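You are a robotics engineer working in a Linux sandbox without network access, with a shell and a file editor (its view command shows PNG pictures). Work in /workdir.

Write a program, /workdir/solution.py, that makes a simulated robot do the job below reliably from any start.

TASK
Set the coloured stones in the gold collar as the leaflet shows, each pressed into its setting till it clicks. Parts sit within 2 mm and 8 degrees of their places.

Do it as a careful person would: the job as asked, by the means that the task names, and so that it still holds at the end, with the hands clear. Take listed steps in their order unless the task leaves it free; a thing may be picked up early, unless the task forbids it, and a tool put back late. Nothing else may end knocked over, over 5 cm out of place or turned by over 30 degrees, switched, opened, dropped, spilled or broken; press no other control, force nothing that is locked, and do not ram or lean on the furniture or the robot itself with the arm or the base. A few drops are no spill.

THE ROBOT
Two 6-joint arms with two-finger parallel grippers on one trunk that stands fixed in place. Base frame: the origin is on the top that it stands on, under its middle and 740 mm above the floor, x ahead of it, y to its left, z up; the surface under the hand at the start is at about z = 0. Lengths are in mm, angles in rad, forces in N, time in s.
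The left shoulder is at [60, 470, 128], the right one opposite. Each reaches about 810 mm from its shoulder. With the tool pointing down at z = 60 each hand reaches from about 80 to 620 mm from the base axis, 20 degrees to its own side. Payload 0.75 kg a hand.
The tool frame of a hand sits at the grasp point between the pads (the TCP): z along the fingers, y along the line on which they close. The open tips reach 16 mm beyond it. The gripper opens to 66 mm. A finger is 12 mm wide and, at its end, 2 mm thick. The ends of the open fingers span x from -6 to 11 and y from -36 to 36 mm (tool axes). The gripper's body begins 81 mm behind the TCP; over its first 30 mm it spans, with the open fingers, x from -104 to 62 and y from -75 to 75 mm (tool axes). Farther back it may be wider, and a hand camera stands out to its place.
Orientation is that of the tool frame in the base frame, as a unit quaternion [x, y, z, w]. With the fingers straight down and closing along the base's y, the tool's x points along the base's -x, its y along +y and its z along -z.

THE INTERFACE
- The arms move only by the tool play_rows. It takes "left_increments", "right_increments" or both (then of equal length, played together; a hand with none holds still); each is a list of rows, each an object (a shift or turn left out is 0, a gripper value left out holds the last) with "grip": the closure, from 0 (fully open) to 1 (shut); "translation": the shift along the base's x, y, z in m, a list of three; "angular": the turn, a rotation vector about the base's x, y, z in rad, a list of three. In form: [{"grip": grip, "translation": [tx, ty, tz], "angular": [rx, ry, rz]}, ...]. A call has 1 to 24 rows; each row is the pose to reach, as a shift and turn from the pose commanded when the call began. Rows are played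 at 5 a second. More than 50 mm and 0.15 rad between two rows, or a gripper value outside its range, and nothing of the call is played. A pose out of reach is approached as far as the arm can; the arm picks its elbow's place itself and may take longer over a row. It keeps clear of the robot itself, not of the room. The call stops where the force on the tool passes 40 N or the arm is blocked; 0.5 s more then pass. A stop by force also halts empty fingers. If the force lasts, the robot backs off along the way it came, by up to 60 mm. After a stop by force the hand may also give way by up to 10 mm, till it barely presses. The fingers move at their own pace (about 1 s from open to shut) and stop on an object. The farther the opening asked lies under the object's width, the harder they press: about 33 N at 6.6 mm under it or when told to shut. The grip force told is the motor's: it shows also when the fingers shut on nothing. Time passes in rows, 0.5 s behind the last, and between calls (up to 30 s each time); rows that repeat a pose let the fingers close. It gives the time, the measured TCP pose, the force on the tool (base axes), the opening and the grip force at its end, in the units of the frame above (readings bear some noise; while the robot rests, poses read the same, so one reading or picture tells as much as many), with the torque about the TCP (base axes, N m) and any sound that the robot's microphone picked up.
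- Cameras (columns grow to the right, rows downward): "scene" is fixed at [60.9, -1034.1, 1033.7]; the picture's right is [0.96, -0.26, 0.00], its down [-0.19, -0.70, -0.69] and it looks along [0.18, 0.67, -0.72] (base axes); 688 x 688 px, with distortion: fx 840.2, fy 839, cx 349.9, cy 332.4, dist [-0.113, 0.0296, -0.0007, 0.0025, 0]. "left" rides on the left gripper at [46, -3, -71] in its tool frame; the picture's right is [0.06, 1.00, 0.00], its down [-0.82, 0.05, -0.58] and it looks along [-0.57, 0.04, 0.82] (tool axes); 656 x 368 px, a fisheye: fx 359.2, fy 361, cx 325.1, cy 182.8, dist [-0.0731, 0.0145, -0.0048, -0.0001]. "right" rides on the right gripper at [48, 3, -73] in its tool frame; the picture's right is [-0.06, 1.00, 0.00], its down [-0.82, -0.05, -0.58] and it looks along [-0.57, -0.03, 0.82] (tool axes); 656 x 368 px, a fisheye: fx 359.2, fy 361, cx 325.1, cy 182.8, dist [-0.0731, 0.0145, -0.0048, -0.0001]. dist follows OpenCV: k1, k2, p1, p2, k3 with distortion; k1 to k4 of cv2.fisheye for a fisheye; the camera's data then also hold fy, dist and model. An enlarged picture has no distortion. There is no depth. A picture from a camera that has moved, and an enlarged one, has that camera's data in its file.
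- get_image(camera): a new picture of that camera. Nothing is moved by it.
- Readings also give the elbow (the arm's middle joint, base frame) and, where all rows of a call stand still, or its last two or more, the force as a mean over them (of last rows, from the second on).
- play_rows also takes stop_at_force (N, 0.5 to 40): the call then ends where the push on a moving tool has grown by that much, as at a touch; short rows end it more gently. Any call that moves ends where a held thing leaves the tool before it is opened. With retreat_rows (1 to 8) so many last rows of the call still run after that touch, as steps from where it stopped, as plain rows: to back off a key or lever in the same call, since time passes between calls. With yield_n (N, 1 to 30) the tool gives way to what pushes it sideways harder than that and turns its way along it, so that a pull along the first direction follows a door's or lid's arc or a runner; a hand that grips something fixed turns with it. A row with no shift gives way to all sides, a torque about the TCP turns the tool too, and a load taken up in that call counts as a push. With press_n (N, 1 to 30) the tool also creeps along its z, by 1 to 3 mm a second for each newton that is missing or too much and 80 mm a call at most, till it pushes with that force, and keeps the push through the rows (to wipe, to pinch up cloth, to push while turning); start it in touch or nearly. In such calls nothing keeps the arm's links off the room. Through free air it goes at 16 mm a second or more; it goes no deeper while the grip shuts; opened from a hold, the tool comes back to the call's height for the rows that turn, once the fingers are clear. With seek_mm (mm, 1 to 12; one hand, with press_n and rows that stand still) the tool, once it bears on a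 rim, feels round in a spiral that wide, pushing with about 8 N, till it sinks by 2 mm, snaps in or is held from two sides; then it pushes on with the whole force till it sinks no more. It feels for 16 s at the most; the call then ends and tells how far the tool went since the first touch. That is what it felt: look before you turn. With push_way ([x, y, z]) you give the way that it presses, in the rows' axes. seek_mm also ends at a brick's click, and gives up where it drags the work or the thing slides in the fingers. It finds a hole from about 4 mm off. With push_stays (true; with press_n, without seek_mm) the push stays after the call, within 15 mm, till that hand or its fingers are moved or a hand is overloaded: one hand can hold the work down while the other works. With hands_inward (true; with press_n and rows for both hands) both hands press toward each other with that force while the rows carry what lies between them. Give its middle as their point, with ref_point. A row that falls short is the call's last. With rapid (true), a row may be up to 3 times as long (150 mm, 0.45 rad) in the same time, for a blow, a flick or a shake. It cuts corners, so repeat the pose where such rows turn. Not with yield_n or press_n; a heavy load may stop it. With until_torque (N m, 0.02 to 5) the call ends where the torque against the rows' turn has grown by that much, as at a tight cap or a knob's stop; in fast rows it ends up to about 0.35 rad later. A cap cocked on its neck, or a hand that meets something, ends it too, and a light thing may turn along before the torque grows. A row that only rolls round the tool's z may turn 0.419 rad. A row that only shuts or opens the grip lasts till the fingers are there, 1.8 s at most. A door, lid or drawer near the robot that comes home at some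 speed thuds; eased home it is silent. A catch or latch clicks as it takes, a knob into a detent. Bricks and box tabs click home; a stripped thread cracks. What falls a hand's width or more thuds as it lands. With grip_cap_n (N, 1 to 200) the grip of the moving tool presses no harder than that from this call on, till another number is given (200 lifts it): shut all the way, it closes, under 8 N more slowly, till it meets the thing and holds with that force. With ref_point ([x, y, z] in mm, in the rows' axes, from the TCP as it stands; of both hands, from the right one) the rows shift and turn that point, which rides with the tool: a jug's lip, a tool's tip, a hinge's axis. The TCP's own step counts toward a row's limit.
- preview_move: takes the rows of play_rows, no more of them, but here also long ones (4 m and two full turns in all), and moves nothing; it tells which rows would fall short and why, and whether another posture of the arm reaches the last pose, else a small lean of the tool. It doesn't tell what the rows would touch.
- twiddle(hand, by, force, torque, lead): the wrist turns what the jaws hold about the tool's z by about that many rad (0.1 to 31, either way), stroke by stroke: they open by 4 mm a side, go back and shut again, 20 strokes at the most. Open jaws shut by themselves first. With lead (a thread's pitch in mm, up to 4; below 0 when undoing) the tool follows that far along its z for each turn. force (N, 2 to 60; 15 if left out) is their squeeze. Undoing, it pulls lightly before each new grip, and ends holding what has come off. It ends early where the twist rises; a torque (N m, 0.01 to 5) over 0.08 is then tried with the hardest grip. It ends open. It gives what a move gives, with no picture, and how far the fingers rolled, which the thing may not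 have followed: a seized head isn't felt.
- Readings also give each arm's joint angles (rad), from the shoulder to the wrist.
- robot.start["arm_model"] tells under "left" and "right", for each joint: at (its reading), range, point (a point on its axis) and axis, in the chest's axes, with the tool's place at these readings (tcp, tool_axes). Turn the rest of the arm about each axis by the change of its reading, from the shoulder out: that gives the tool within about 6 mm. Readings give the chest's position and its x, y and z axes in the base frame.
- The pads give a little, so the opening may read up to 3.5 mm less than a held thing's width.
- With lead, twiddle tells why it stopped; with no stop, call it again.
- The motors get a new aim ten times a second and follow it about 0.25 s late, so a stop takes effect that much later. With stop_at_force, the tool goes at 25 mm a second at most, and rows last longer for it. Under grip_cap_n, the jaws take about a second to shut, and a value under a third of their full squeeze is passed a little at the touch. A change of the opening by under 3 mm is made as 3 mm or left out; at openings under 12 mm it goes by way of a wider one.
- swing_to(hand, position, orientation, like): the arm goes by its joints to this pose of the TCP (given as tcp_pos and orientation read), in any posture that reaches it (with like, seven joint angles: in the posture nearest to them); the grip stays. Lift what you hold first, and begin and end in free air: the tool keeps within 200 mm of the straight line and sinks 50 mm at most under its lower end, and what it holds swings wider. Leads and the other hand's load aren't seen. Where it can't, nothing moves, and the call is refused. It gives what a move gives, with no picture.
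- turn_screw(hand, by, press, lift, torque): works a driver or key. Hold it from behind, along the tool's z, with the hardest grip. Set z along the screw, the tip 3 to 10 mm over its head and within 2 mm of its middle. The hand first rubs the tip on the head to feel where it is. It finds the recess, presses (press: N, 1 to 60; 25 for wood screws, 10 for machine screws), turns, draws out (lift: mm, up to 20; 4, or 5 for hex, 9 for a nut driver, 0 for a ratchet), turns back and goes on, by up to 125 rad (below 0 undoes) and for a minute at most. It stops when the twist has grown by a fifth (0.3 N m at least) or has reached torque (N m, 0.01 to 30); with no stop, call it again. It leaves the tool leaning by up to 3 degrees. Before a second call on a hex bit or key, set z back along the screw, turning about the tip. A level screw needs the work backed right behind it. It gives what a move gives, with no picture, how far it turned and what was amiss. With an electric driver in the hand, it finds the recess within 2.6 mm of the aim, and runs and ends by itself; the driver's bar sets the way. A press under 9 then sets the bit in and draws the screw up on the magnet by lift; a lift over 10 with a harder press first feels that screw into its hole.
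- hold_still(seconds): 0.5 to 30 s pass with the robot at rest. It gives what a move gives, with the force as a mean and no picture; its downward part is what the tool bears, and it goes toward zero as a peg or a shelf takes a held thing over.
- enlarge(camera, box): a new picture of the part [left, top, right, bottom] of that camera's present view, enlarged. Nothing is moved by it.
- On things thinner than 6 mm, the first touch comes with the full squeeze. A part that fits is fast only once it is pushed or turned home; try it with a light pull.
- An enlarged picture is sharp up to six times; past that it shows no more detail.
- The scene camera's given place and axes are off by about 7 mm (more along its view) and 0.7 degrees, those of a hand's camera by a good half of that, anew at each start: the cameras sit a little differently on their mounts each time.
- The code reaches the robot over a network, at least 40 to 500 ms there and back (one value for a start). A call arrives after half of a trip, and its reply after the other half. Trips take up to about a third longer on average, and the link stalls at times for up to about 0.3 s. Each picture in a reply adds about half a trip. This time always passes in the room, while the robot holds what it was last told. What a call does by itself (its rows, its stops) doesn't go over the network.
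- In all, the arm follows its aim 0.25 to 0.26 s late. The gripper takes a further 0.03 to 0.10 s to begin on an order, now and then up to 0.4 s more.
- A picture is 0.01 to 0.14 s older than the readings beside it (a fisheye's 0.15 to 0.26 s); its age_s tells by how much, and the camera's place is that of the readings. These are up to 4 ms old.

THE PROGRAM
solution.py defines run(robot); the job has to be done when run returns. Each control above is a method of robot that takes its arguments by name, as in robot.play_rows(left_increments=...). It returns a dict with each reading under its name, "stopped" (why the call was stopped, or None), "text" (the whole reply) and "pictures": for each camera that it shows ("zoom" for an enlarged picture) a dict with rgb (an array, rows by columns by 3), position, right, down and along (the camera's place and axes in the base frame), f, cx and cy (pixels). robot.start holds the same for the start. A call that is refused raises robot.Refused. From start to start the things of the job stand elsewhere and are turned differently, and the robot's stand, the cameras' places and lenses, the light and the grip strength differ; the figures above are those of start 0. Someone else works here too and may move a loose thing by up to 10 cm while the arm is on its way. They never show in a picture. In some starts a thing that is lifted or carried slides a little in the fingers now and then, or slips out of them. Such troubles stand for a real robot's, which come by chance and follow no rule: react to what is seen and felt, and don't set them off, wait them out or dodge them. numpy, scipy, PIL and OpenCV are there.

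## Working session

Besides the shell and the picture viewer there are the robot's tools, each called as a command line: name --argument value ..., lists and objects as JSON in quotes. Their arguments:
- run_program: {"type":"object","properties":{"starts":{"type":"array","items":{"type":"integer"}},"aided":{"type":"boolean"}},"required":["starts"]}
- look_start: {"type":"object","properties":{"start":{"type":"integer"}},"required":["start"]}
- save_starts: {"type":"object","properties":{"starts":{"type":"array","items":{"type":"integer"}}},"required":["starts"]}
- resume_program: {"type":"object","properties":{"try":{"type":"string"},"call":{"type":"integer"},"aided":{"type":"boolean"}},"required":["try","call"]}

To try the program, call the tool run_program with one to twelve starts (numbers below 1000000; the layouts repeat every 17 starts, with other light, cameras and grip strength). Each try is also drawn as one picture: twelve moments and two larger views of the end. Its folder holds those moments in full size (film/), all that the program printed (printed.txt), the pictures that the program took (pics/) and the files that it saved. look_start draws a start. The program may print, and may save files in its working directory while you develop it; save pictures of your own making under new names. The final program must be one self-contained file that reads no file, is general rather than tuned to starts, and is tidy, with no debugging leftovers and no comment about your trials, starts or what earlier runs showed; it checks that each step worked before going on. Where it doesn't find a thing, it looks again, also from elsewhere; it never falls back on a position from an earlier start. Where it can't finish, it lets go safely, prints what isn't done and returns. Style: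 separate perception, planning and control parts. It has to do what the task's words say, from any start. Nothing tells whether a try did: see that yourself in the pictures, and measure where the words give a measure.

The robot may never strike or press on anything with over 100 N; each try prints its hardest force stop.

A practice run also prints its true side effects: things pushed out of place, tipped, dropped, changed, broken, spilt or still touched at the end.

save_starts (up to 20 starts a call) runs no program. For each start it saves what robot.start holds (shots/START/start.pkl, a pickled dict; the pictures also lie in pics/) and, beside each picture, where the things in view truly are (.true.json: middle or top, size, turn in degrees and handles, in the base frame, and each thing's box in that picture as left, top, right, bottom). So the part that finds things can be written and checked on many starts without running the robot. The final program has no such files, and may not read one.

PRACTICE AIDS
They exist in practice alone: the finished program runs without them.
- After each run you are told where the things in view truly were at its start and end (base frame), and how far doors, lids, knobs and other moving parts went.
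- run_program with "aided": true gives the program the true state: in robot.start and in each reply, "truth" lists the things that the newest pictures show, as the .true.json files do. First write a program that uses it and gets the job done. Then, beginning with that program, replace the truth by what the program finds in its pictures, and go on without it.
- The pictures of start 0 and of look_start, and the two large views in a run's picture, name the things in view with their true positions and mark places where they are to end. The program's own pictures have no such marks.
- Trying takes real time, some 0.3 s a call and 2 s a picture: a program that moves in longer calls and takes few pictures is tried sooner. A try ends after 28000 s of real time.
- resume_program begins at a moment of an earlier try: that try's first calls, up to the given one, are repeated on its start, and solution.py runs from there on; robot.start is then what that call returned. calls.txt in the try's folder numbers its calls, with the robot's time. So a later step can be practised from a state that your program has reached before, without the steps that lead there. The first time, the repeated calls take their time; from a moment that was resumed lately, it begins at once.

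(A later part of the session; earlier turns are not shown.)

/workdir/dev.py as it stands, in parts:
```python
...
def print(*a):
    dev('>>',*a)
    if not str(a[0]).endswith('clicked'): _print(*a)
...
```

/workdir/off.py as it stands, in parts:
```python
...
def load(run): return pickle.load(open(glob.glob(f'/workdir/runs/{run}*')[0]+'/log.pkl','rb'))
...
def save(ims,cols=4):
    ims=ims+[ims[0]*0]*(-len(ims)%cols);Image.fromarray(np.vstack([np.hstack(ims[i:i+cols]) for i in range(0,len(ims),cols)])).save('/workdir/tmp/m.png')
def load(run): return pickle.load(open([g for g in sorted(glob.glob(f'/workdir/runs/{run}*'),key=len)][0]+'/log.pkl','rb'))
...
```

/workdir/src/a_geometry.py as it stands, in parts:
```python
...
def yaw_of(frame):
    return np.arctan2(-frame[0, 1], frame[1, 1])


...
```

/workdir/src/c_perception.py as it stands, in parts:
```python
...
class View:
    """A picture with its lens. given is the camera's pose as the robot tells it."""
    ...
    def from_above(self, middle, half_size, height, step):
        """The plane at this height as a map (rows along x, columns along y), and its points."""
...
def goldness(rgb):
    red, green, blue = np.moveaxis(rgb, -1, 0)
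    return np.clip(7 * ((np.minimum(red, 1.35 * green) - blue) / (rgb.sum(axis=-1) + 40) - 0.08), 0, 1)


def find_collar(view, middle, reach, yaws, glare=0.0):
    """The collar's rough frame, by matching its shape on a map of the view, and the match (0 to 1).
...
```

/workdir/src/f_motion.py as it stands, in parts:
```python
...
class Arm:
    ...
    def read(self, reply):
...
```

run_program --starts '[1010,1011,1012,1013,1014,1015,1016,1017,1018,1019]'

```text
start 1010: the program ran to its end; ended at 8824 s after 4062 calls; force stops 6, the hardest at 44 N; side effects: none; picture: runs/039_start1010/film.png
truly, at the start (base frame, mm): white round stone middle [305.0, -282.0, 10.0], turned -74.0 degrees; green square stone middle [367.0, 237.0, 10.0], turned 87.0 degrees; yellow round stone middle [425.0, 234.0, 10.0], turned 25.0 degrees; red square stone middle [338.0, -317.0, 10.0], turned -40.0 degrees; yellow round stone middle [248.0, -290.0, 10.0], turned -4.0 degrees; green square stone middle [363.0, 159.0, 10.0], turned 82.0 degrees; white round stone middle [315.0, -360.0, 10.0], turned 79.0 degrees; blue oval stone middle [421.0, 157.0, 10.0], turned 59.0 degrees; teal oval stone middle [451.0, 194.0, 10.0], turned -22.0 degrees; red oval stone middle [394.0, 197.0, 10.0], turned -4.0 degrees; red oval stone middle [225.0, -332.0, 10.0], turned 39.0 degrees; teal oval stone middle [337.0, 200.0, 10.0], turned -82.0 degrees; blue oval stone middle [258.0, -367.0, 10.0], turned 17.0 degrees; white ladybird earring middle [409.0, 447.0, 5.0], turned -48.0 degrees; red ladybird earring middle [344.0, 446.0, 5.0], turned -132.0 degrees; green ladybird earring middle [412.0, 373.0, 5.0], turned -109.0 degrees
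truly, at the end (base frame, mm): white round stone middle [223.0, 46.0, 24.0], turned 171.0 degrees; green square stone middle [367.0, 237.0, 10.0], turned 87.0 degrees; yellow round stone middle [275.0, 72.0, 11.0], turned 84.0 degrees; red square stone middle [232.0, 67.0, 6.0], turned 88.0 degrees; yellow round stone middle [267.0, 61.0, 8.0], turned -180.0 degrees; green square stone middle [223.0, 81.0, 6.0], turned -155.0 degrees; white round stone middle [315.0, -360.0, 10.0], turned 79.0 degrees; blue oval stone middle [236.0, 95.0, 6.0], turned 75.0 degrees; teal oval stone middle [251.0, 68.0, 6.0], turned -11.0 degrees; red oval stone middle [247.0, 64.0, 17.0], turned 81.0 degrees; red oval stone middle [213.0, -50.0, 27.0], turned -101.0 degrees; teal oval stone middle [260.0, 89.0, 6.0], turned -88.0 degrees; blue oval stone middle [258.0, -367.0, 10.0], turned 17.0 degrees; red ladybird earring middle [271.0, 449.0, 5.0], turned -129.0 degrees; red ladybird earring middle [344.0, 446.0, 5.0], turned -132.0 degrees; white ladybird earring middle [339.0, 379.0, 5.0], turned -102.0 degrees
 +55 degrees: a place is out of the right arm's reach
blue oval stone at +55 degrees: the stone is not where it was
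blue oval stone at +55 degrees: the fingers did not close on the stone
blue oval stone at +55 degrees: the fingers did not close on the stone
blue oval stone at +55 degrees: the stone is not where it was
teal oval stone at -33 degrees: the stone is not where it was
teal oval stone at -33 degrees: the stone is not where it was
teal oval stone at -33 degrees: the stone is not where it was
teal oval stone at -33 degrees: no such stone was found
teal oval stone at -33 degrees: the stone is not where it was
teal oval stone at -33 degrees: the fingers did not close on the stone
teal oval stone at -33 degrees: the stone is not where it was
teal oval stone at -33 degrees: the stone is not where it was
teal oval stone at +33 degrees: the stone is not where it was
teal oval stone at +33 degrees: the stone is not where it was
teal oval stone at +33 degrees: the stone is not where it was
teal oval stone at +33 degrees: the stone is not where it was
teal oval stone at +33 degrees: the stone is not where it was
teal oval stone at +33 degrees: the stone is not where it was
teal oval stone at +33 degrees: the stone is not where it was
teal oval stone at +33 degrees: the stone is not where it was
red oval stone at -11 degrees: the stone met the bezel's rim
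red oval stone at -11 degrees: the stone met the bezel's rim
red oval stone at -11 degrees: the stone does not go into its setting
red oval stone at -11 degrees: the stone is not where it was
red oval stone at -11 degrees: clicked
red oval stone at +11 degrees: the fingers did not close on the stone
red oval stone at +11 degrees: the stone is not where it was
red oval stone at +11 degrees: the stone is not where it was
red oval stone at +11 degrees: no such stone was found
red oval stone at +11 degrees: no such stone was found
red oval stone at +11 degrees: the stone is not where it was
red oval stone at +11 degrees: the stone is not where it was
red oval stone at +11 degrees: the stone is not where it was
Not done: white round stone at -66 degrees; white round stone at +66 degrees; green square stone at -44 degrees; green square stone at +44 degrees; yellow round stone at -22 degrees; yellow round stone at +22 degrees; red square stone at +0 degrees; blue oval stone at -55 degrees; blue oval stone at +55 degrees; teal oval stone at -33 degrees; teal oval stone at +33 degrees; red oval stone at +11 degrees

start 1011: the program ran to its end; ended at 1363 s after 797 calls; force stops 0; side effects: none; picture: runs/039_start1011/film.png
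truly, at the start (base frame, mm): white round stone middle [274.0, -297.0, 10.0], turned -98.0 degrees; green square stone middle [371.0, 248.0, 10.0], turned 57.0 degrees; yellow round stone middle [420.0, 217.0, 10.0], turned -5.0 degrees; red square stone middle [289.0, -342.0, 10.0], turned -65.0 degrees; yellow round stone middle [218.0, -279.0, 10.0], turned -29.0 degrees; green square stone middle [329.0, 182.0, 10.0], turned 53.0 degrees; white round stone middle [251.0, -371.0, 10.0], turned 54.0 degrees; blue oval stone middle [378.0, 151.0, 10.0], turned 30.0 degrees; teal oval stone middle [423.0, 169.0, 10.0], turned -52.0 degrees; red oval stone middle [375.0, 199.0, 10.0], turned -34.0 degrees; red oval stone middle [180.0, -308.0, 10.0], turned 15.0 degrees; teal oval stone middle [327.0, 230.0, 10.0], turned -111.0 degrees; blue oval stone middle [195.0, -354.0, 10.0], turned -7.0 degrees; white ladybird earring middle [409.0, 447.0, 5.0], turned -48.0 degrees; red ladybird earring middle [344.0, 446.0, 5.0], turned -132.0 degrees; green ladybird earring middle [412.0, 373.0, 5.0], turned -109.0 degrees
truly, at the end (base frame, mm): white round stone middle [284.0, -139.0, 27.0], turned -99.0 degrees; green square stone middle [261.0, -18.0, 27.0], turned 46.0 degrees; yellow round stone middle [245.0, -42.0, 27.0], turned -7.0 degrees; red square stone middle [240.0, -70.0, 27.0], turned -90.0 degrees; yellow round stone middle [245.0, -98.0, 27.0], turned -29.0 degrees; green square stone middle [261.0, -122.0, 27.0], turned 44.0 degrees; white round stone middle [284.0, -1.0, 27.0], turned 56.0 degrees; blue oval stone middle [255.0, -155.0, 27.0], turned -31.0 degrees; teal oval stone middle [228.0, -127.0, 27.0], turned -56.0 degrees; red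 oval stone middle [213.0, -50.0, 27.0], turned -100.0 degrees; red oval stone middle [213.0, -90.0, 27.0], turned 104.0 degrees; teal oval stone middle [228.0, -13.0, 27.0], turned -123.0 degrees; blue oval stone middle [255.0, 15.0, 27.0], turned 35.0 degrees; white ladybird earring middle [338.0, 379.0, 5.0], turned -102.0 degrees; red ladybird earring middle [274.0, 376.0, 5.0], turned -67.0 degrees; green ladybird earring middle [207.0, 451.0, 5.0], turned -127.0 degrees
white round stone at -66 degrees: clicked
white round stone at +66 degrees: clicked
green square stone at -44 degrees: clicked
green square stone at +44 degrees: clicked
yellow round stone at -22 degrees: clicked
yellow round stone at +22 degrees: clicked
red square stone at +0 degrees: clicked
blue oval stone at -55 degrees: clicked
blue oval stone at +55 degrees: clicked
teal oval stone at -33 degrees: clicked
teal oval stone at +33 degrees: clicked
red oval stone at -11 degrees: clicked
red oval stone at +11 degrees: clicked
All stones are set and have clicked.

start 1012: the program ran to its end; ended at 1207 s after 806 calls; force stops 0; side effects: none; picture: runs/039_start1012/film.png
truly, at the start (base frame, mm): white round stone middle [208.0, -259.0, 10.0], turned -97.0 degrees; green square stone middle [307.0, 249.0, 10.0], turned 62.0 degrees; yellow round stone middle [358.0, 222.0, 10.0], turned -1.0 degrees; red square stone middle [225.0, -304.0, 10.0], turned -63.0 degrees; yellow round stone middle [152.0, -244.0, 10.0], turned -27.0 degrees; green square stone middle [270.0, 181.0, 10.0], turned 57.0 degrees; white round stone middle [187.0, -334.0, 10.0], turned 56.0 degrees; blue oval stone middle [322.0, 153.0, 10.0], turned 34.0 degrees; teal oval stone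 middle [365.0, 174.0, 10.0], turned -47.0 degrees; red oval stone middle [314.0, 201.0, 10.0], turned -29.0 degrees; red oval stone middle [115.0, -274.0, 10.0], turned 16.0 degrees; teal oval stone middle [264.0, 228.0, 10.0], turned -107.0 degrees; blue oval stone middle [131.0, -319.0, 10.0], turned -6.0 degrees; white ladybird earring middle [409.0, 447.0, 5.0], turned -48.0 degrees; red ladybird earring middle [344.0, 446.0, 5.0], turned -132.0 degrees; green ladybird earring middle [412.0, 373.0, 5.0], turned -109.0 degrees
truly, at the end (base frame, mm): white round stone middle [284.0, -139.0, 27.0], turned -99.0 degrees; green square stone middle [261.0, -18.0, 27.0], turned 45.0 degrees; yellow round stone middle [245.0, -42.0, 27.0], turned -1.0 degrees; red square stone middle [240.0, -70.0, 27.0], turned -91.0 degrees; yellow round stone middle [245.0, -98.0, 27.0], turned -30.0 degrees; green square stone middle [261.0, -122.0, 27.0], turned 44.0 degrees; white round stone middle [284.0, -2.0, 27.0], turned 57.0 degrees; blue oval stone middle [255.0, -155.0, 27.0], turned -34.0 degrees; teal oval stone middle [228.0, -127.0, 27.0], turned -57.0 degrees; red oval stone middle [213.0, -50.0, 27.0], turned -100.0 degrees; red oval stone middle [213.0, -90.0, 27.0], turned 105.0 degrees; teal oval stone middle [228.0, -13.0, 27.0], turned -127.0 degrees; blue oval stone middle [255.0, 15.0, 27.0], turned 34.0 degrees; red ladybird earring middle [344.0, 446.0, 5.0], turned -132.0 degrees; red ladybird earring middle [271.0, 449.0, 5.0], turned -129.0 degrees; white ladybird earring middle [339.0, 379.0, 5.0], turned -102.0 degrees
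white round stone at -66 degrees: the stone is not where it was
white round stone at -66 degrees: clicked
white round stone at +66 degrees: clicked
green square stone at -44 degrees: clicked
green square stone at +44 degrees: clicked
yellow round stone at -22 degrees: clicked
yellow round stone at +22 degrees: clicked
red square stone at +0 degrees: clicked
blue oval stone at -55 degrees: clicked
blue oval stone at +55 degrees: clicked
teal oval stone at -33 degrees: clicked
teal oval stone at +33 degrees: clicked
red oval stone at -11 degrees: clicked
red oval stone at +11 degrees: clicked
All stones are set and have clicked.

start 1013: the program ran to its end; ended at 1373 s after 856 calls; force stops 0; side effects: none; picture: runs/039_start1013/film.png
truly, at the start (base frame, mm): white round stone middle [300.0, -286.0, 10.0], turned -95.0 degrees; green square stone middle [240.0, 238.0, 10.0], turned 79.0 degrees; yellow round stone middle [297.0, 227.0, 10.0], turned 17.0 degrees; red square stone middle [318.0, -330.0, 10.0], turned -61.0 degrees; yellow round stone middle [244.0, -272.0, 10.0], turned -25.0 degrees; green square stone middle [226.0, 161.0, 10.0], turned 75.0 degrees; white round stone middle [282.0, -361.0, 10.0], turned 58.0 degrees; blue oval stone middle [283.0, 151.0, 10.0], turned 52.0 degrees; teal oval stone middle [318.0, 184.0, 10.0], turned -30.0 degrees; red oval stone middle [262.0, 194.0, 10.0], turned -12.0 degrees; red oval stone middle [207.0, -303.0, 10.0], turned 18.0 degrees; teal oval stone middle [206.0, 205.0, 10.0], turned -89.0 degrees; blue oval stone middle [225.0, -348.0, 10.0], turned -4.0 degrees; white ladybird earring middle [409.0, 447.0, 5.0], turned -48.0 degrees; red ladybird earring middle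 [344.0, 446.0, 5.0], turned -132.0 degrees; green ladybird earring middle [412.0, 373.0, 5.0], turned -109.0 degrees
truly, at the end (base frame, mm): white round stone middle [284.0, -139.0, 27.0], turned -96.0 degrees; green square stone middle [261.0, -18.0, 27.0], turned 46.0 degrees; yellow round stone middle [245.0, -42.0, 27.0], turned 16.0 degrees; red square stone middle [240.0, -70.0, 27.0], turned 0.0 degrees; yellow round stone middle [245.0, -98.0, 27.0], turned -25.0 degrees; green square stone middle [261.0, -122.0, 27.0], turned 43.0 degrees; white round stone middle [284.0, -2.0, 27.0], turned 58.0 degrees; blue oval stone middle [255.0, -155.0, 27.0], turned -35.0 degrees; teal oval stone middle [228.0, -127.0, 27.0], turned -57.0 degrees; red oval stone middle [213.0, -50.0, 27.0], turned -101.0 degrees; red oval stone middle [213.0, -90.0, 27.0], turned 101.0 degrees; teal oval stone middle [228.0, -13.0, 27.0], turned -125.0 degrees; blue oval stone middle [255.0, 15.0, 27.0], turned 35.0 degrees; red ladybird earring middle [271.0, 449.0, 5.0], turned -129.0 degrees; white ladybird earring middle [339.0, 379.0, 5.0], turned -102.0 degrees; green ladybird earring middle [207.0, 451.0, 5.0], turned -127.0 degrees
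white round stone at -66 degrees: the stone met the bezel's rim
white round stone at -66 degrees: clicked
white round stone at +66 degrees: clicked
green square stone at -44 degrees: clicked
green square stone at +44 degrees: clicked
yellow round stone at -22 degrees: clicked
yellow round stone at +22 degrees: clicked
red square stone at +0 degrees: clicked
blue oval stone at -55 degrees: the stone met the bezel's rim
blue oval stone at -55 degrees: the stone met the bezel's rim
blue oval stone at -55 degrees: the stone does not go into its setting
blue oval stone at -55 degrees: clicked
blue oval stone at +55 degrees: clicked
teal oval stone at -33 degrees: clicked
teal oval stone at +33 degrees: clicked
red oval stone at -11 degrees: clicked
red oval stone at +11 degrees: clicked
All stones are set and have clicked.

start 1014: the program ran to its end; ended at 1226 s after 806 calls; force stops 0; side effects: none; picture: runs/039_start1014/film.png
truly, at the start (base frame, mm): white round stone middle [289.0, -274.0, 10.0], turned -89.0 degrees; green square stone middle [136.0, 227.0, 10.0], turned 125.0 degrees; yellow round stone middle [184.0, 260.0, 10.0], turned 62.0 degrees; red square stone middle [312.0, -316.0, 10.0], turned -55.0 degrees; yellow round stone middle [231.0, -267.0, 10.0], turned -19.0 degrees; green square stone middle [181.0, 163.0, 10.0], turned 120.0 degrees; white round stone middle [279.0, -351.0, 10.0], turned 64.0 degrees; blue oval stone middle [228.0, 196.0, 10.0], turned 97.0 degrees; teal oval stone middle [229.0, 244.0, 10.0], turned 15.0 degrees; red oval stone middle [182.0, 211.0, 10.0], turned 34.0 degrees; red oval stone middle [199.0, -302.0, 10.0], turned 24.0 degrees; teal oval stone middle [136.0, 179.0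, 10.0], turned -44.0 degrees; blue oval stone middle [221.0, -344.0, 10.0], turned 3.0 degrees; white ladybird earring middle [409.0, 447.0, 5.0], turned -48.0 degrees; red ladybird earring middle [344.0, 446.0, 5.0], turned -132.0 degrees; green ladybird earring middle [412.0, 373.0, 5.0], turned -109.0 degrees
truly, at the end (base frame, mm): white round stone middle [284.0, -139.0, 27.0], turned -90.0 degrees; green square stone middle [261.0, -18.0, 27.0], turned 135.0 degrees; yellow round stone middle [245.0, -42.0, 27.0], turned 58.0 degrees; red square stone middle [240.0, -70.0, 27.0], turned -90.0 degrees; yellow round stone middle [245.0, -98.0, 27.0], turned -19.0 degrees; green square stone middle [261.0, -122.0, 27.0], turned 134.0 degrees; white round stone middle [284.0, -2.0, 27.0], turned 61.0 degrees; blue oval stone middle [255.0, -155.0, 27.0], turned 145.0 degrees; teal oval stone middle [228.0, -13.0, 27.0], turned 62.0 degrees; red oval stone middle [213.0, -50.0, 27.0], turned 80.0 degrees; red oval stone middle [213.0, -90.0, 27.0], turned 101.0 degrees; teal oval stone middle [228.0, -127.0, 27.0], turned -56.0 degrees; blue oval stone middle [255.0, 15.0, 27.0], turned 35.0 degrees; red ladybird earring middle [344.0, 446.0, 5.0], turned -132.0 degrees; red ladybird earring middle [271.0, 449.0, 5.0], turned -129.0 degrees; white ladybird earring middle [339.0, 379.0, 5.0], turned -102.0 degrees
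white round stone at -66 degrees: clicked
white round stone at +66 degrees: clicked
green square stone at -44 degrees: clicked
green square stone at +44 degrees: clicked
yellow round stone at -22 degrees: clicked
yellow round stone at +22 degrees: clicked
red square stone at +0 degrees: clicked
blue oval stone at -55 degrees: clicked
blue oval stone at +55 degrees: clicked
teal oval stone at -33 degrees: clicked
teal oval stone at +33 degrees: clicked
red oval stone at -11 degrees: clicked
red oval stone at +11 degrees: clicked
All stones are set and have clicked.

start 1015: the program ran to its end; ended at 983 s after 660 calls; force stops 0; side effects: none; picture: runs/039_start1015/film.png
truly, at the start (base frame, mm): white round stone middle [308.0, -383.0, 10.0], turned -79.0 degrees; green square stone middle [135.0, 100.0, 10.0], turned 105.0 degrees; yellow round stone middle [191.0, 115.0, 10.0], turned 43.0 degrees; red square stone middle [338.0, -421.0, 10.0], turned -45.0 degrees; yellow round stone middle [250.0, -386.0, 10.0], turned -9.0 degrees; green square stone middle [156.0, 25.0, 10.0], turned 101.0 degrees; white round stone middle [312.0, -461.0, 10.0], turned 74.0 degrees; blue oval stone middle [212.0, 40.0, 10.0], turned 77.0 degrees; teal oval stone middle [228.0, 85.0, 10.0], turned -4.0 degrees; red oval stone middle [173.0, 70.0, 10.0], turned 14.0 degrees; red oval stone middle [224.0, -426.0, 10.0], turned 34.0 degrees; teal oval stone middle [118.0, 55.0, 10.0], turned -64.0 degrees; blue oval stone middle [254.0, -464.0, 10.0], turned 12.0 degrees; leaflet middle [554.0, 560.0, 133.0], turned -90.0 degrees; stone tray middle [281.0, -424.0, 6.0], turned -88.0 degrees; white ladybird earring middle [409.0, 347.0, 5.0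], turned -48.0 degrees
truly, at the end (base frame, mm): white round stone middle [284.0, -239.0, 27.0], turned -80.0 degrees; green square stone middle [261.0, -118.0, 27.0], turned 135.0 degrees; yellow round stone middle [245.0, -142.0, 27.0], turned 42.0 degrees; red square stone middle [240.0, -170.0, 27.0], turned -180.0 degrees; yellow round stone middle [245.0, -198.0, 27.0], turned -9.0 degrees; green square stone middle [261.0, -222.0, 27.0], turned 132.0 degrees; white round stone middle [284.0, -102.0, 27.0], turned 75.0 degrees; blue oval stone middle [255.0, -255.0, 27.0], turned 144.0 degrees; teal oval stone middle [228.0, -113.0, 27.0], turned 56.0 degrees; red oval stone middle [213.0, -190.0, 27.0], turned 104.0 degrees; red oval stone middle [213.0, -150.0, 27.0], turned 78.0 degrees; teal oval stone middle [228.0, -227.0, 27.0], turned -55.0 degrees; blue oval stone middle [255.0, -85.0, 27.0], turned 35.0 degrees; stone tray middle [281.0, -424.0, 6.0], turned -88.0 degrees; drying card middle [275.0, 560.0, 6.0], turned -90.0 degrees; red ladybird earring middle [271.0, 349.0, 5.0], turned -129.0 degrees
white round stone at -66 degrees: clicked
white round stone at +66 degrees: clicked
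green square stone at -44 degrees: clicked
green square stone at +44 degrees: clicked
yellow round stone at -22 degrees: clicked
yellow round stone at +22 degrees: clicked
red square stone at +0 degrees: clicked
blue oval stone at -55 degrees: clicked
blue oval stone at +55 degrees: clicked
teal oval stone at -33 degrees: clicked
teal oval stone at +33 degrees: clicked
red oval stone at -11 degrees: clicked
red oval stone at +11 degrees: clicked
All stones are set and have clicked.

start 1016: the program ran to its end; ended at 1190 s after 742 calls; force stops 0; side effects: none; picture: runs/039_start1016/film.png
truly, at the start (base frame, mm): white round stone middle [263.0, -277.0, 10.0], turned -74.0 degrees; green square stone middle [251.0, 257.0, 10.0], turned 98.0 degrees; yellow round stone middle [308.0, 265.0, 10.0], turned 35.0 degrees; red square stone middle [296.0, -312.0, 10.0], turned -40.0 degrees; yellow round stone middle [206.0, -284.0, 10.0], turned -4.0 degrees; green square stone middle [262.0, 180.0, 10.0], turned 93.0 degrees; white round stone middle [274.0, -354.0, 10.0], turned 79.0 degrees; blue oval stone middle [319.0, 187.0, 10.0], turned 70.0 degrees; teal oval stone middle [341.0, 230.0, 10.0], turned -12.0 degrees; red oval stone middle [285.0, 222.0, 10.0], turned 7.0 degrees; red oval stone middle [183.0, -327.0, 10.0], turned 39.0 degrees; teal oval stone middle [229.0, 214.0, 10.0], turned -71.0 degrees; blue oval stone middle [216.0, -362.0, 10.0], turned 18.0 degrees; white ladybird earring middle [409.0, 447.0, 5.0], turned -48.0 degrees; red ladybird earring middle [344.0, 446.0, 5.0], turned -132.0 degrees; stone tray middle [240.0, -319.0, 6.0], turned -82.0 degrees
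truly, at the end (base frame, mm): white round stone middle [284.0, -139.0, 27.0], turned -75.0 degrees; green square stone middle [261.0, -18.0, 27.0], turned 136.0 degrees; yellow round stone middle [245.0, -42.0, 27.0], turned 35.0 degrees; red square stone middle [240.0, -70.0, 27.0], turned 0.0 degrees; yellow round stone middle [245.0, -98.0, 27.0], turned -2.0 degrees; green square stone middle [261.0, -122.0, 27.0], turned 134.0 degrees; white round stone middle [284.0, -2.0, 27.0], turned 80.0 degrees; blue oval stone middle [255.0, -155.0, 27.0], turned 146.0 degrees; teal oval stone middle [228.0, -13.0, 27.0], turned -123.0 degrees; red oval stone middle [213.0, -50.0, 27.0], turned 79.0 degrees; red oval stone middle [213.0, -90.0, 27.0], turned 102.0 degrees; teal oval stone middle [228.0, -127.0, 27.0], turned -56.0 degrees; blue oval stone middle [255.0, 15.0, 27.0], turned 34.0 degrees; red ladybird earring middle [344.0, 446.0, 5.0], turned -132.0 degrees; white ladybird earring middle [409.0, 447.0, 5.0], turned -48.0 degrees; green ladybird earring middle [207.0, 451.0, 5.0], turned -127.0 degrees
white round stone at -66 degrees: clicked
white round stone at +66 degrees: clicked
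green square stone at -44 degrees: clicked
green square stone at +44 degrees: clicked
yellow round stone at -22 degrees: clicked
yellow round stone at +22 degrees: clicked
red square stone at +0 degrees: clicked
blue oval stone at -55 degrees: clicked
blue oval stone at +55 degrees: clicked
teal oval stone at -33 degrees: clicked
teal oval stone at +33 degrees: clicked
red oval stone at -11 degrees: clicked
red oval stone at +11 degrees: clicked
All stones are set and have clicked.

start 1017: the program ran to its end; ended at 1274 s after 827 calls; force stops 0; side effects: none; picture: runs/039_start1017/film.png
truly, at the start (base frame, mm): white round stone middle [284.0, -280.0, 10.0], turned -70.0 degrees; green square stone middle [171.0, 202.0, 10.0], turned 96.0 degrees; yellow round stone middle [229.0, 208.0, 10.0], turned 34.0 degrees; red square stone middle [319.0, -313.0, 10.0], turned -37.0 degrees; yellow round stone middle [227.0, -291.0, 10.0], turned -1.0 degrees; green square stone middle [180.0, 124.0, 10.0], turned 92.0 degrees; white round stone middle [299.0, -357.0, 10.0], turned 82.0 degrees; blue oval stone middle [238.0, 131.0, 10.0], turned 69.0 degrees; teal oval stone middle [261.0, 173.0, 10.0], turned -13.0 degrees; red oval stone middle [204.0, 166.0, 10.0], turned 5.0 degrees; red oval stone middle [207.0, -334.0, 10.0], turned 43.0 degrees; teal oval stone middle [148.0, 160.0, 10.0], turned -72.0 degrees; blue oval stone middle [242.0, -368.0, 10.0], turned 21.0 degrees; stone tray middle [204.0, 166.0, 6.0], turned -83.0 degrees; stone tray middle [263.0, -324.0, 6.0], turned -79.0 degrees; leaflet middle [563.0, -84.0, 133.0], turned -84.0 degrees
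truly, at the end (base frame, mm): white round stone middle [284.0, -139.0, 27.0], turned -71.0 degrees; green square stone middle [261.0, -18.0, 27.0], turned 45.0 degrees; yellow round stone middle [245.0, -42.0, 27.0], turned 34.0 degrees; red square stone middle [240.0, -70.0, 27.0], turned 1.0 degrees; yellow round stone middle [245.0, -98.0, 27.0], turned 0.0 degrees; green square stone middle [261.0, -122.0, 27.0], turned 134.0 degrees; white round stone middle [284.0, -2.0, 27.0], turned 83.0 degrees; blue oval stone middle [255.0, -155.0, 27.0], turned 145.0 degrees; teal oval stone middle [228.0, -13.0, 27.0], turned -123.0 degrees; red oval stone middle [213.0, -90.0, 27.0], turned -78.0 degrees; red oval stone middle [213.0, -50.0, 27.0], turned 79.0 degrees; teal oval stone middle [228.0, -127.0, 27.0], turned -59.0 degrees; blue oval stone middle [255.0, 15.0, 27.0], turned 35.0 degrees; red ladybird earring middle [344.0, 446.0, 5.0], turned -132.0 degrees; red ladybird earring middle [271.0, 449.0, 5.0], turned -129.0 degrees; white ladybird earring middle [339.0, 379.0, 5.0], turned -102.0 degrees
white round stone at -66 degrees: clicked
white round stone at +66 degrees: clicked
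green square stone at -44 degrees: clicked
green square stone at +44 degrees: clicked
yellow round stone at -22 degrees: clicked
yellow round stone at +22 degrees: clicked
red square stone at +0 degrees: clicked
blue oval stone at -55 degrees: clicked
blue oval stone at +55 degrees: clicked
teal oval stone at -33 degrees: clicked
teal oval stone at +33 degrees: clicked
red oval stone at -11 degrees: clicked
red oval stone at +11 degrees: the stone is not where it was
red oval stone at +11 degrees: clicked
All stones are set and have clicked.

start 1018: the program ran to its end; ended at 1128 s after 759 calls; force stops 0; side effects: none; picture: runs/039_start1018/film.png
truly, at the start (base frame, mm): white round stone middle [275.0, -292.0, 10.0], turned -49.0 degrees; green square stone middle [275.0, 258.0, 10.0], turned 85.0 degrees; yellow round stone middle [333.0, 254.0, 10.0], turned 23.0 degrees; red square stone middle [319.0, -310.0, 10.0], turned -16.0 degrees; yellow round stone middle [226.0, -323.0, 10.0], turned 21.0 degrees; green square stone middle [269.0, 180.0, 10.0], turned 81.0 degrees; white round stone middle [316.0, -358.0, 10.0], turned 104.0 degrees; blue oval stone middle [327.0, 176.0, 10.0], turned 57.0 degrees; teal oval stone middle [358.0, 212.0, 10.0], turned -24.0 degrees; red oval stone middle [301.0, 217.0, 10.0], turned -6.0 degrees; red oval stone middle [223.0, -371.0, 10.0], turned 64.0 degrees; teal oval stone middle [244.0, 222.0, 10.0], turned -84.0 degrees; blue oval stone middle [267.0, -389.0, 10.0], turned 42.0 degrees; white ladybird earring middle [409.0, 447.0, 5.0], turned -48.0 degrees; red ladybird earring middle [344.0, 446.0, 5.0], turned -132.0 degrees; green ladybird earring middle [412.0, 373.0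, 5.0], turned -109.0 degrees
truly, at the end (base frame, mm): white round stone middle [284.0, -139.0, 27.0], turned -50.0 degrees; green square stone middle [261.0, -18.0, 27.0], turned 46.0 degrees; yellow round stone middle [245.0, -42.0, 27.0], turned 23.0 degrees; red square stone middle [240.0, -70.0, 27.0], turned -89.0 degrees; yellow round stone middle [245.0, -98.0, 27.0], turned 21.0 degrees; green square stone middle [261.0, -122.0, 27.0], turned 44.0 degrees; white round stone middle [284.0, -2.0, 27.0], turned 100.0 degrees; blue oval stone middle [255.0, -155.0, 27.0], turned 145.0 degrees; teal oval stone middle [228.0, -13.0, 27.0], turned -124.0 degrees; red oval stone middle [213.0, -90.0, 27.0], turned -79.0 degrees; red oval stone middle [213.0, -50.0, 27.0], turned 80.0 degrees; teal oval stone middle [228.0, -127.0, 27.0], turned -55.0 degrees; blue oval stone middle [255.0, 15.0, 27.0], turned 35.0 degrees; red ladybird earring middle [271.0, 449.0, 5.0], turned -129.0 degrees; green ladybird earring middle [207.0, 451.0, 5.0], turned -127.0 degrees; stone tray middle [271.0, -340.0, 6.0], turned -58.0 degrees
white round stone at -66 degrees: clicked
white round stone at +66 degrees: clicked
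green square stone at -44 degrees: clicked
green square stone at +44 degrees: clicked
yellow round stone at -22 degrees: clicked
yellow round stone at +22 degrees: clicked
red square stone at +0 degrees: clicked
blue oval stone at -55 degrees: clicked
blue oval stone at +55 degrees: clicked
teal oval stone at -33 degrees: clicked
teal oval stone at +33 degrees: clicked
red oval stone at -11 degrees: clicked
red oval stone at +11 degrees: clicked
All stones are set and have clicked.

start 1019: the program ran to its end; ended at 1200 s after 789 calls; force stops 0; side effects: none; picture: runs/039_start1019/film.png
truly, at the start (base frame, mm): white round stone middle [280.0, -303.0, 10.0], turned -81.0 degrees; green square stone middle [202.0, 249.0, 10.0], turned 91.0 degrees; yellow round stone middle [260.0, 251.0, 10.0], turned 29.0 degrees; red square stone middle [308.0, -342.0, 10.0], turned -48.0 degrees; yellow round stone middle [222.0, -303.0, 10.0], turned -12.0 degrees; green square stone middle [204.0, 171.0, 10.0], turned 87.0 degrees; white round stone middle [280.0, -381.0, 10.0], turned 72.0 degrees; blue oval stone middle [262.0, 173.0, 10.0], turned 63.0 degrees; teal oval stone middle [289.0, 212.0, 10.0], turned -18.0 degrees; red oval stone middle [232.0, 211.0, 10.0], turned 0.0 degrees; red oval stone middle [194.0, -342.0, 10.0], turned 32.0 degrees; teal oval stone middle [175.0, 209.0, 10.0], turned -78.0 degrees; blue oval stone middle [222.0, -381.0, 10.0], turned 10.0 degrees; white ladybird earring middle [409.0, 447.0, 5.0], turned -48.0 degrees; red ladybird earring middle [344.0, 446.0, 5.0], turned -132.0 degrees; green ladybird earring middle [412.0, 373.0, 5.0], turned -109.0 degrees
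truly, at the end (base frame, mm): white round stone middle [284.0, -139.0, 27.0], turned -78.0 degrees; green square stone middle [261.0, -18.0, 27.0], turned 136.0 degrees; yellow round stone middle [245.0, -42.0, 27.0], turned 30.0 degrees; red square stone middle [240.0, -70.0, 27.0], turned -91.0 degrees; yellow round stone middle [245.0, -98.0, 27.0], turned -12.0 degrees; green square stone middle [261.0, -122.0, 27.0], turned 44.0 degrees; white round stone middle [284.0, -2.0, 27.0], turned 75.0 degrees; blue oval stone middle [255.0, -155.0, 27.0], turned 143.0 degrees; teal oval stone middle [228.0, -13.0, 27.0], turned -124.0 degrees; red oval stone middle [213.0, -50.0, 27.0], turned 80.0 degrees; red oval stone middle [213.0, -90.0, 27.0], turned 103.0 degrees; teal oval stone middle [228.0, -127.0, 27.0], turned -55.0 degrees; blue oval stone middle [255.0, 15.0, 27.0], turned 36.0 degrees; red ladybird earring middle [344.0, 446.0, 5.0], turned -132.0 degrees; red ladybird earring middle [271.0, 449.0, 5.0], turned -129.0 degrees; green ladybird earring middle [207.0, 451.0, 5.0], turned -127.0 degrees
white round stone at -66 degrees: the stone is not where it was
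white round stone at -66 degrees: clicked
white round stone at +66 degrees: clicked
green square stone at -44 degrees: clicked
green square stone at +44 degrees: clicked
yellow round stone at -22 degrees: clicked
yellow round stone at +22 degrees: clicked
red square stone at +0 degrees: clicked
blue oval stone at -55 degrees: clicked
blue oval stone at +55 degrees: clicked
teal oval stone at -33 degrees: clicked
teal oval stone at +33 degrees: clicked
red oval stone at -11 degrees: clicked
red oval stone at +11 degrees: clicked
All stones are set and have clicked.
```

```bash
cd /workdir; md5sum solution.py; head -60 runs/039_start1010/printed.txt; ls runs/039_start1010 runs/039_start1010/pics | head -60; head -70 runs/039_start1010/calls.txt | cut -c1-200
```

```text
202bbae05732ae84ef70f33502d5da18  solution.py
white round stone at -66 degrees: no click was heard
white round stone at -66 degrees: no click was heard
white round stone at -66 degrees: no click was heard
white round stone at -66 degrees: no click was heard
white round stone at -66 degrees: the right arm was stopped: stopped in row 2 (right hand): the force on the tool passed its limit at 40 N (the readings are from after the stop); the commanded pose is now the measured one
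white round stone at -66 degrees: no click was heard
white round stone at -66 degrees: no click was heard
white round stone at -66 degrees: no click was heard
white round stone at -66 degrees: no click was heard
white round stone at +66 degrees: the stone met the bezel's rim
white round stone at +66 degrees: no click was heard
white round stone at +66 degrees: the right arm was stopped: stopped in row 2 (right hand): the force on the tool passed its limit at 40 N (the readings are from after the stop); the commanded pose is now the measured one
white round stone at +66 degrees: no click was heard
white round stone at +66 degrees: the right arm was stopped: stopped in row 2 (right hand): the force on the tool passed its limit at 40 N (the readings are from after the stop); the commanded pose is now the measured one
white round stone at +66 degrees: no click was heard
white round stone at +66 degrees: the stone met the bezel's rim
white round stone at +66 degrees: no click was heard
white round stone at +66 degrees: the right arm was stopped: stopped in row 2 (right hand): the force on the tool passed its limit at 40 N (the readings are from after the stop); the commanded pose is now the measured one
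white round stone at +66 degrees: no click was heard
white round stone at +66 degrees: no click was heard
white round stone at +66 degrees: the right arm was stopped: stopped in row 2 (right hand): the force on the tool passed its limit at 40 N (the readings are from after the stop); the commanded pose is now the measured one
white round stone at +66 degrees: no click was heard
white round stone at +66 degrees: the stone met the bezel's rim
white round stone at +66 degrees: no click was heard
green square stone at -44 degrees: the stone is not where it was
green square stone at -44 degrees: the stone is not where it was
green square stone at -44 degrees: the stone is not where it was
green square stone at -44 degrees: the stone is not where it was
green square stone at -44 degrees: the stone is not where it was
green square stone at -44 degrees: the stone is not where it was
green square stone at -44 degrees: the stone is not where it was
green square stone at -44 degrees: the stone is not where it was
green square stone at +44 degrees: the stone is not where it was
green square stone at +44 degrees: the stone is not where it was
green square stone at +44 degrees: the stone is not where it was
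green square stone at +44 degrees: the stone is not where it was
green square stone at +44 degrees: the stone is not where it was
green square stone at +44 degrees: the stone is not where it was
green square stone at +44 degrees: the stone is not where it was
green square stone at +44 degrees: the stone is not where it was
yellow round stone at -22 degrees: the fingers did not get down beside the stone
yellow round stone at -22 degrees: the right arm was stopped: stopped in row 2 (right hand): the force on the tool passed its limit at 44 N (the readings are from after the stop); the commanded pose is now the measured one
yellow round stone at -22 degrees: no click was heard
yellow round stone at -22 degrees: the fingers did not close on the stone
yellow round stone at -22 degrees: the fingers did not close on the stone
yellow round stone at -22 degrees: the stone is not where it was
yellow round stone at -22 degrees: the stone is not where it was
yellow round stone at -22 degrees: the stone is not where it was
yellow round stone at -22 degrees: the fingers did not close on the stone
yellow round stone at +22 degrees: the stone is not where it was
yellow round stone at +22 degrees: the stone is not where it was
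yellow round stone at +22 degrees: the stone is not where it was
yellow round stone at +22 degrees: the stone is not where it was
yellow round stone at +22 degrees: the stone is not where it was
yellow round stone at +22 degrees: the stone is not where it was
yellow round stone at +22 degrees: the stone is not where it was
yellow round stone at +22 degrees: the stone is not where it was
red square stone at +0 degrees: the stone met the bezel's rim
red square stone at +0 degrees: the stone met the bezel's rim
red square stone at +0 degrees: the stone does not go into its setting
runs/039_start1010:
calls.txt
film
film.png
pics
printed.txt
solution.py

runs/039_start1010/pics:
000_left.json
000_left.png
000_right.json
000_right.png
000_scene.json
000_scene.png
003_scene.json
003_scene.png
005_left.json
005_left.png
009_right.json
009_right.png
016_right.json
016_right.png
019_right.json
019_right.png
023_right.json
023_right.png
033_right.json
033_right.png
034_zoom.json
034_zoom.png
038_zoom.json
038_zoom.png
041_zoom.json
041_zoom.png
053_zoom.json
053_zoom.png
055_right.json
055_right.png
060_right.json
060_right.png
064_right.json
064_right.png
070_right.json
070_right.png
071_zoom.json
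071_zoom.png
1022_right.json
1022_right.png
1041_right.json
1041_right.png
1042_zoom.json
1042_zoom.png
1043_zoom.json
1043_zoom.png
1044_zoom.json
1044_zoom.png
1047_zoom.json
1047_zoom.png
1050_zoom.json
1 2.3 s play_rows
2 4.5 s play_rows
3 4.7 s get_image
4 9.2 s play_rows
5 9.4 s get_image
6 13.5 s play_rows
7 18.0 s play_rows
8 18.2 s get_image
9 22.4 s play_rows
10 22.9 s preview_move
11 28.4 s play_rows
12 29.3 s play_rows
13 29.4 s get_image
14 30.1 s preview_move
15 33.2 s play_rows
16 33.3 s get_image
17 33.9 s preview_move
18 38.9 s play_rows
19 39.0 s get_image
20 39.7 s preview_move
21 39.9 s preview_move
22 40.1 s preview_move
23 40.3 s preview_move
24 40.4 s preview_move
25 40.6 s preview_move
26 44.5 s play_rows
27 44.6 s get_image
28 45.5 s enlarge
29 46.9 s preview_move
30 51.2 s play_rows
31 51.3 s enlarge
32 51.7 s preview_move
33 53.4 s play_rows
34 53.5 s enlarge
35 55.2 s play_rows
36 57.3 s play_rows
37 59.3 s play_rows
38 61.4 s play_rows
39 63.0 s play_rows
40 64.5 s play_rows
41 66.2 s play_rows
42 68.9 s play_rows
43 69.0 s enlarge
44 70.9 s play_rows
45 71.0 s get_image
46 72.9 s play_rows
47 75.0 s play_rows
48 77.0 s play_rows
49 77.2 s get_image
50 79.6 s play_rows
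51 81.3 s play_rows
52 81.4 s get_image
53 83.0 s play_rows
54 84.7 s play_rows
55 86.2 s play_rows
56 87.6 s play_rows
57 87.8 s get_image
58 88.3 s enlarge
59 89.9 s play_rows
60 92.0 s play_rows
61 93.6 s play_rows
62 94.7 s play_rows
63 95.7 s play_rows
64 96.8 s play_rows
65 97.9 s play_rows
66 98.9 s play_rows
67 100.0 s play_rows
68 101.0 s play_rows
69 101.9 s play_rows
70 103.4 s play_rows
```

View /workdir/runs/039_start1010/film.png

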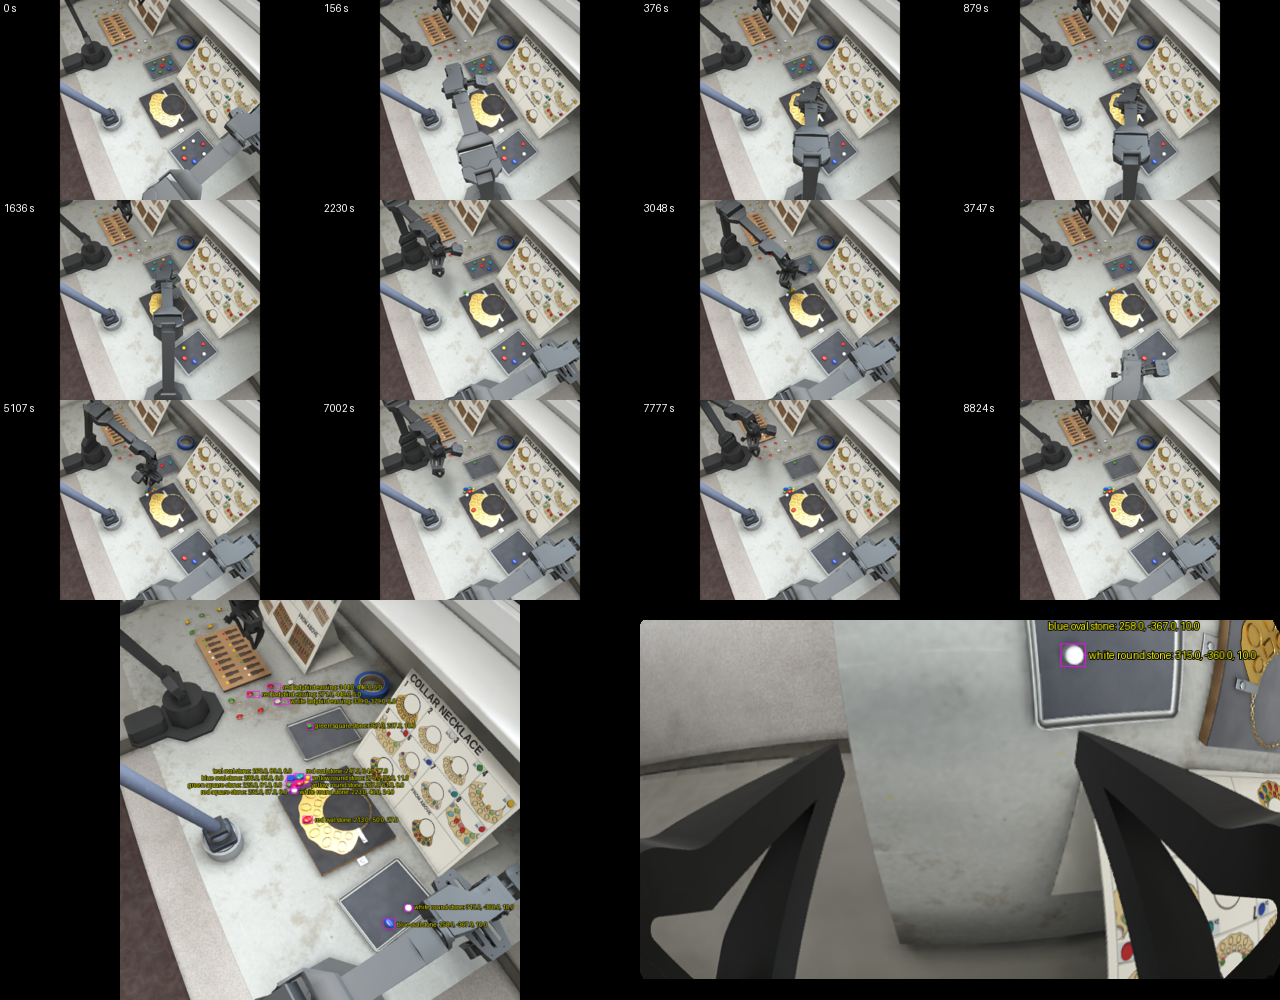

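```bash
cd /workdir; cat runs/039_start1010/pics/003_scene.json; echo; cat > tmp/f1.py <<'E'
exec(open('/workdir/off.py').read())
import json
def PV(p):
    d=json.load(open(p+'.json'));d['rgb']=np.asarray(Image.open(p+'.png').convert('RGB'));return d
ims=[]
for n in ('003_scene','005_left','009_right'):
    d=PV('runs/039_start1010/pics/'+n)
    print(d.keys())
    v=View(d)
    for g in (0,.4,.8):
        r,s=find_collar(v,(300,0),330,np.radians(np.arange(-180,180,6)),g);print(n,g,r[:3,3],np.degrees(yaw_of(r)),s)
    top,_=v.from_above((315,-70),200,21,1.)
    ims+=[top.clip(0,255).astype(np.uint8),(np.dstack([goldness(top)]*3)*255).astype(np.uint8)]
save(ims[::2]+ims[1::2],3)
E
python tmp/f1.py
```

```text
{"position": [26.4, -489.0, 928.6], "right": [0.8811, -0.473, 0.0], "down": [-0.4031, -0.7508, -0.5233], "along": [0.2475, 0.4611, -0.8521], "f": 692.3, "cx": 349.9, "cy": 332.4, "fy": 691.4, "dist": [-0.113, 0.0296, -0.0007, 0.0025, 0], "model": "radial", "age_s": 0.08}
dict_keys(['position', 'right', 'down', 'along', 'f', 'cx', 'cy', 'fy', 'dist', 'model', 'age_s', 'rgb'])
003_scene 0 [314. -74.  21.] -24.000000000000004 0.3404237627983093
003_scene 0.4 [318. -70.  21.] -0.0 0.4942185878753662
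003_scene 0.8 [318. -70.  21.] -0.0 0.7598315477371216
dict_keys(['position', 'right', 'down', 'along', 'f', 'cx', 'cy', 'fy', 'dist', 'model', 'age_s', 'rgb'])
005_left 0 [304. -98.  21.] -6.000000000000001 0.41751986742019653
005_left 0.4 [302. -98.  21.] -6.000000000000001 0.4507721960544586
005_left 0.8 [ 298. -102.   21.] 12.0 0.5294979810714722
dict_keys(['position', 'right', 'down', 'along', 'f', 'cx', 'cy', 'fy', 'dist', 'model', 'age_s', 'rgb'])
009_right 0 [318. -80.  21.] -24.000000000000004 0.6119244694709778
009_right 0.4 [320. -76.  21.] -0.0 0.6969815492630005
009_right 0.8 [318. -76.  21.] -0.0 0.8387070894241333
```

View /workdir/tmp/m.png

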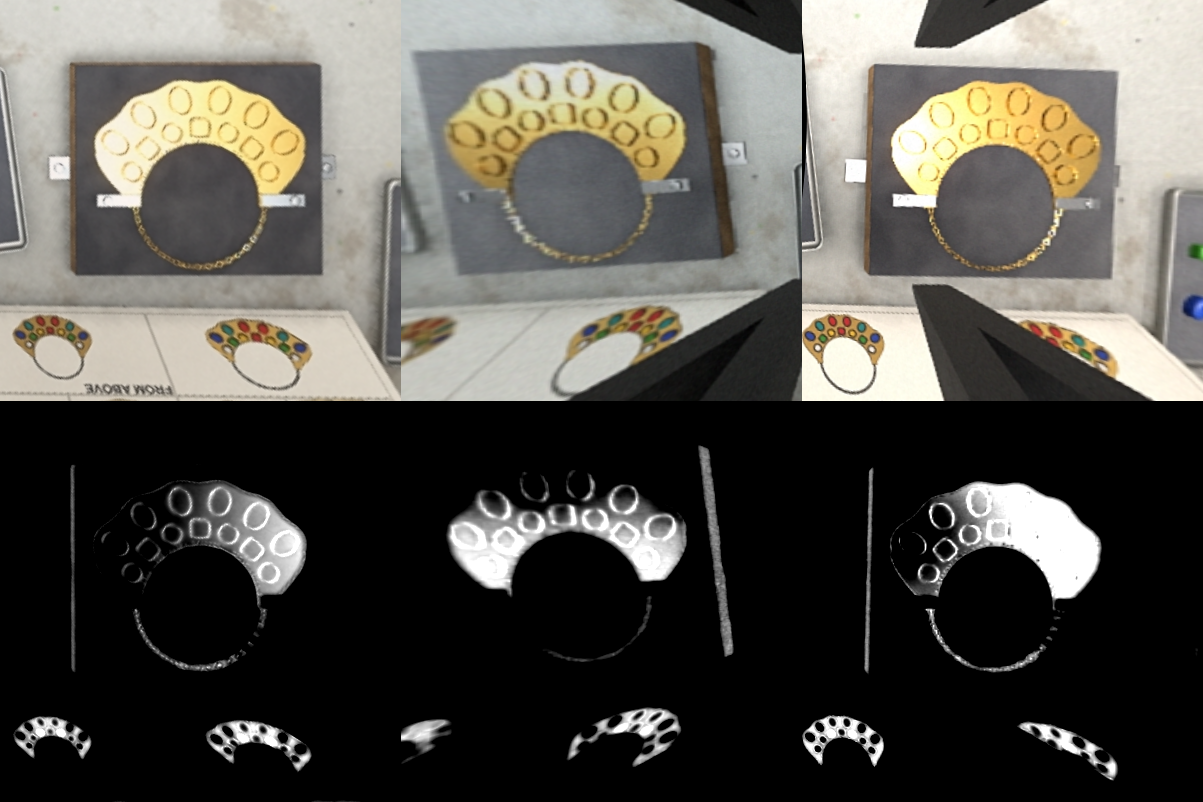

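save_starts --starts '[5000,5001,5002,5003,5004,5005,5006,5007,5008,5009,5010,5011,5012,5013,5014,5015,5016,5017,5018,5019]'

```text
shots/5000: start.pkl, pics/000_scene.true.json, pics/000_right.true.json, pics/000_left.true.json
shots/5001: start.pkl, pics/000_scene.true.json, pics/000_right.true.json, pics/000_left.true.json
shots/5002: start.pkl, pics/000_scene.true.json, pics/000_right.true.json, pics/000_left.true.json
shots/5003: start.pkl, pics/000_scene.true.json, pics/000_right.true.json, pics/000_left.true.json
shots/5004: start.pkl, pics/000_scene.true.json, pics/000_right.true.json, pics/000_left.true.json
shots/5005: start.pkl, pics/000_scene.true.json, pics/000_right.true.json, pics/000_left.true.json
shots/5006: start.pkl, pics/000_scene.true.json, pics/000_right.true.json, pics/000_left.true.json
shots/5007: start.pkl, pics/000_scene.true.json, pics/000_right.true.json, pics/000_left.true.json
shots/5008: start.pkl, pics/000_scene.true.json, pics/000_right.true.json, pics/000_left.true.json
shots/5009: start.pkl, pics/000_scene.true.json, pics/000_right.true.json, pics/000_left.true.json
shots/5010: start.pkl, pics/000_scene.true.json, pics/000_right.true.json, pics/000_left.true.json
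shots/5011: start.pkl, pics/000_scene.true.json, pics/000_right.true.json, pics/000_left.true.json
shots/5012: start.pkl, pics/000_scene.true.json, pics/000_right.true.json, pics/000_left.true.json
shots/5013: start.pkl, pics/000_scene.true.json, pics/000_right.true.json, pics/000_left.true.json
shots/5014: start.pkl, pics/000_scene.true.json, pics/000_right.true.json, pics/000_left.true.json
shots/5015: start.pkl, pics/000_scene.true.json, pics/000_right.true.json, pics/000_left.true.json
shots/5016: start.pkl, pics/000_scene.true.json, pics/000_right.true.json, pics/000_left.true.json
shots/5017: start.pkl, pics/000_scene.true.json, pics/000_right.true.json, pics/000_left.true.json
shots/5018: start.pkl, pics/000_scene.true.json, pics/000_right.true.json, pics/000_left.true.json
shots/5019: start.pkl, pics/000_scene.true.json, pics/000_right.true.json, pics/000_left.true.json
```

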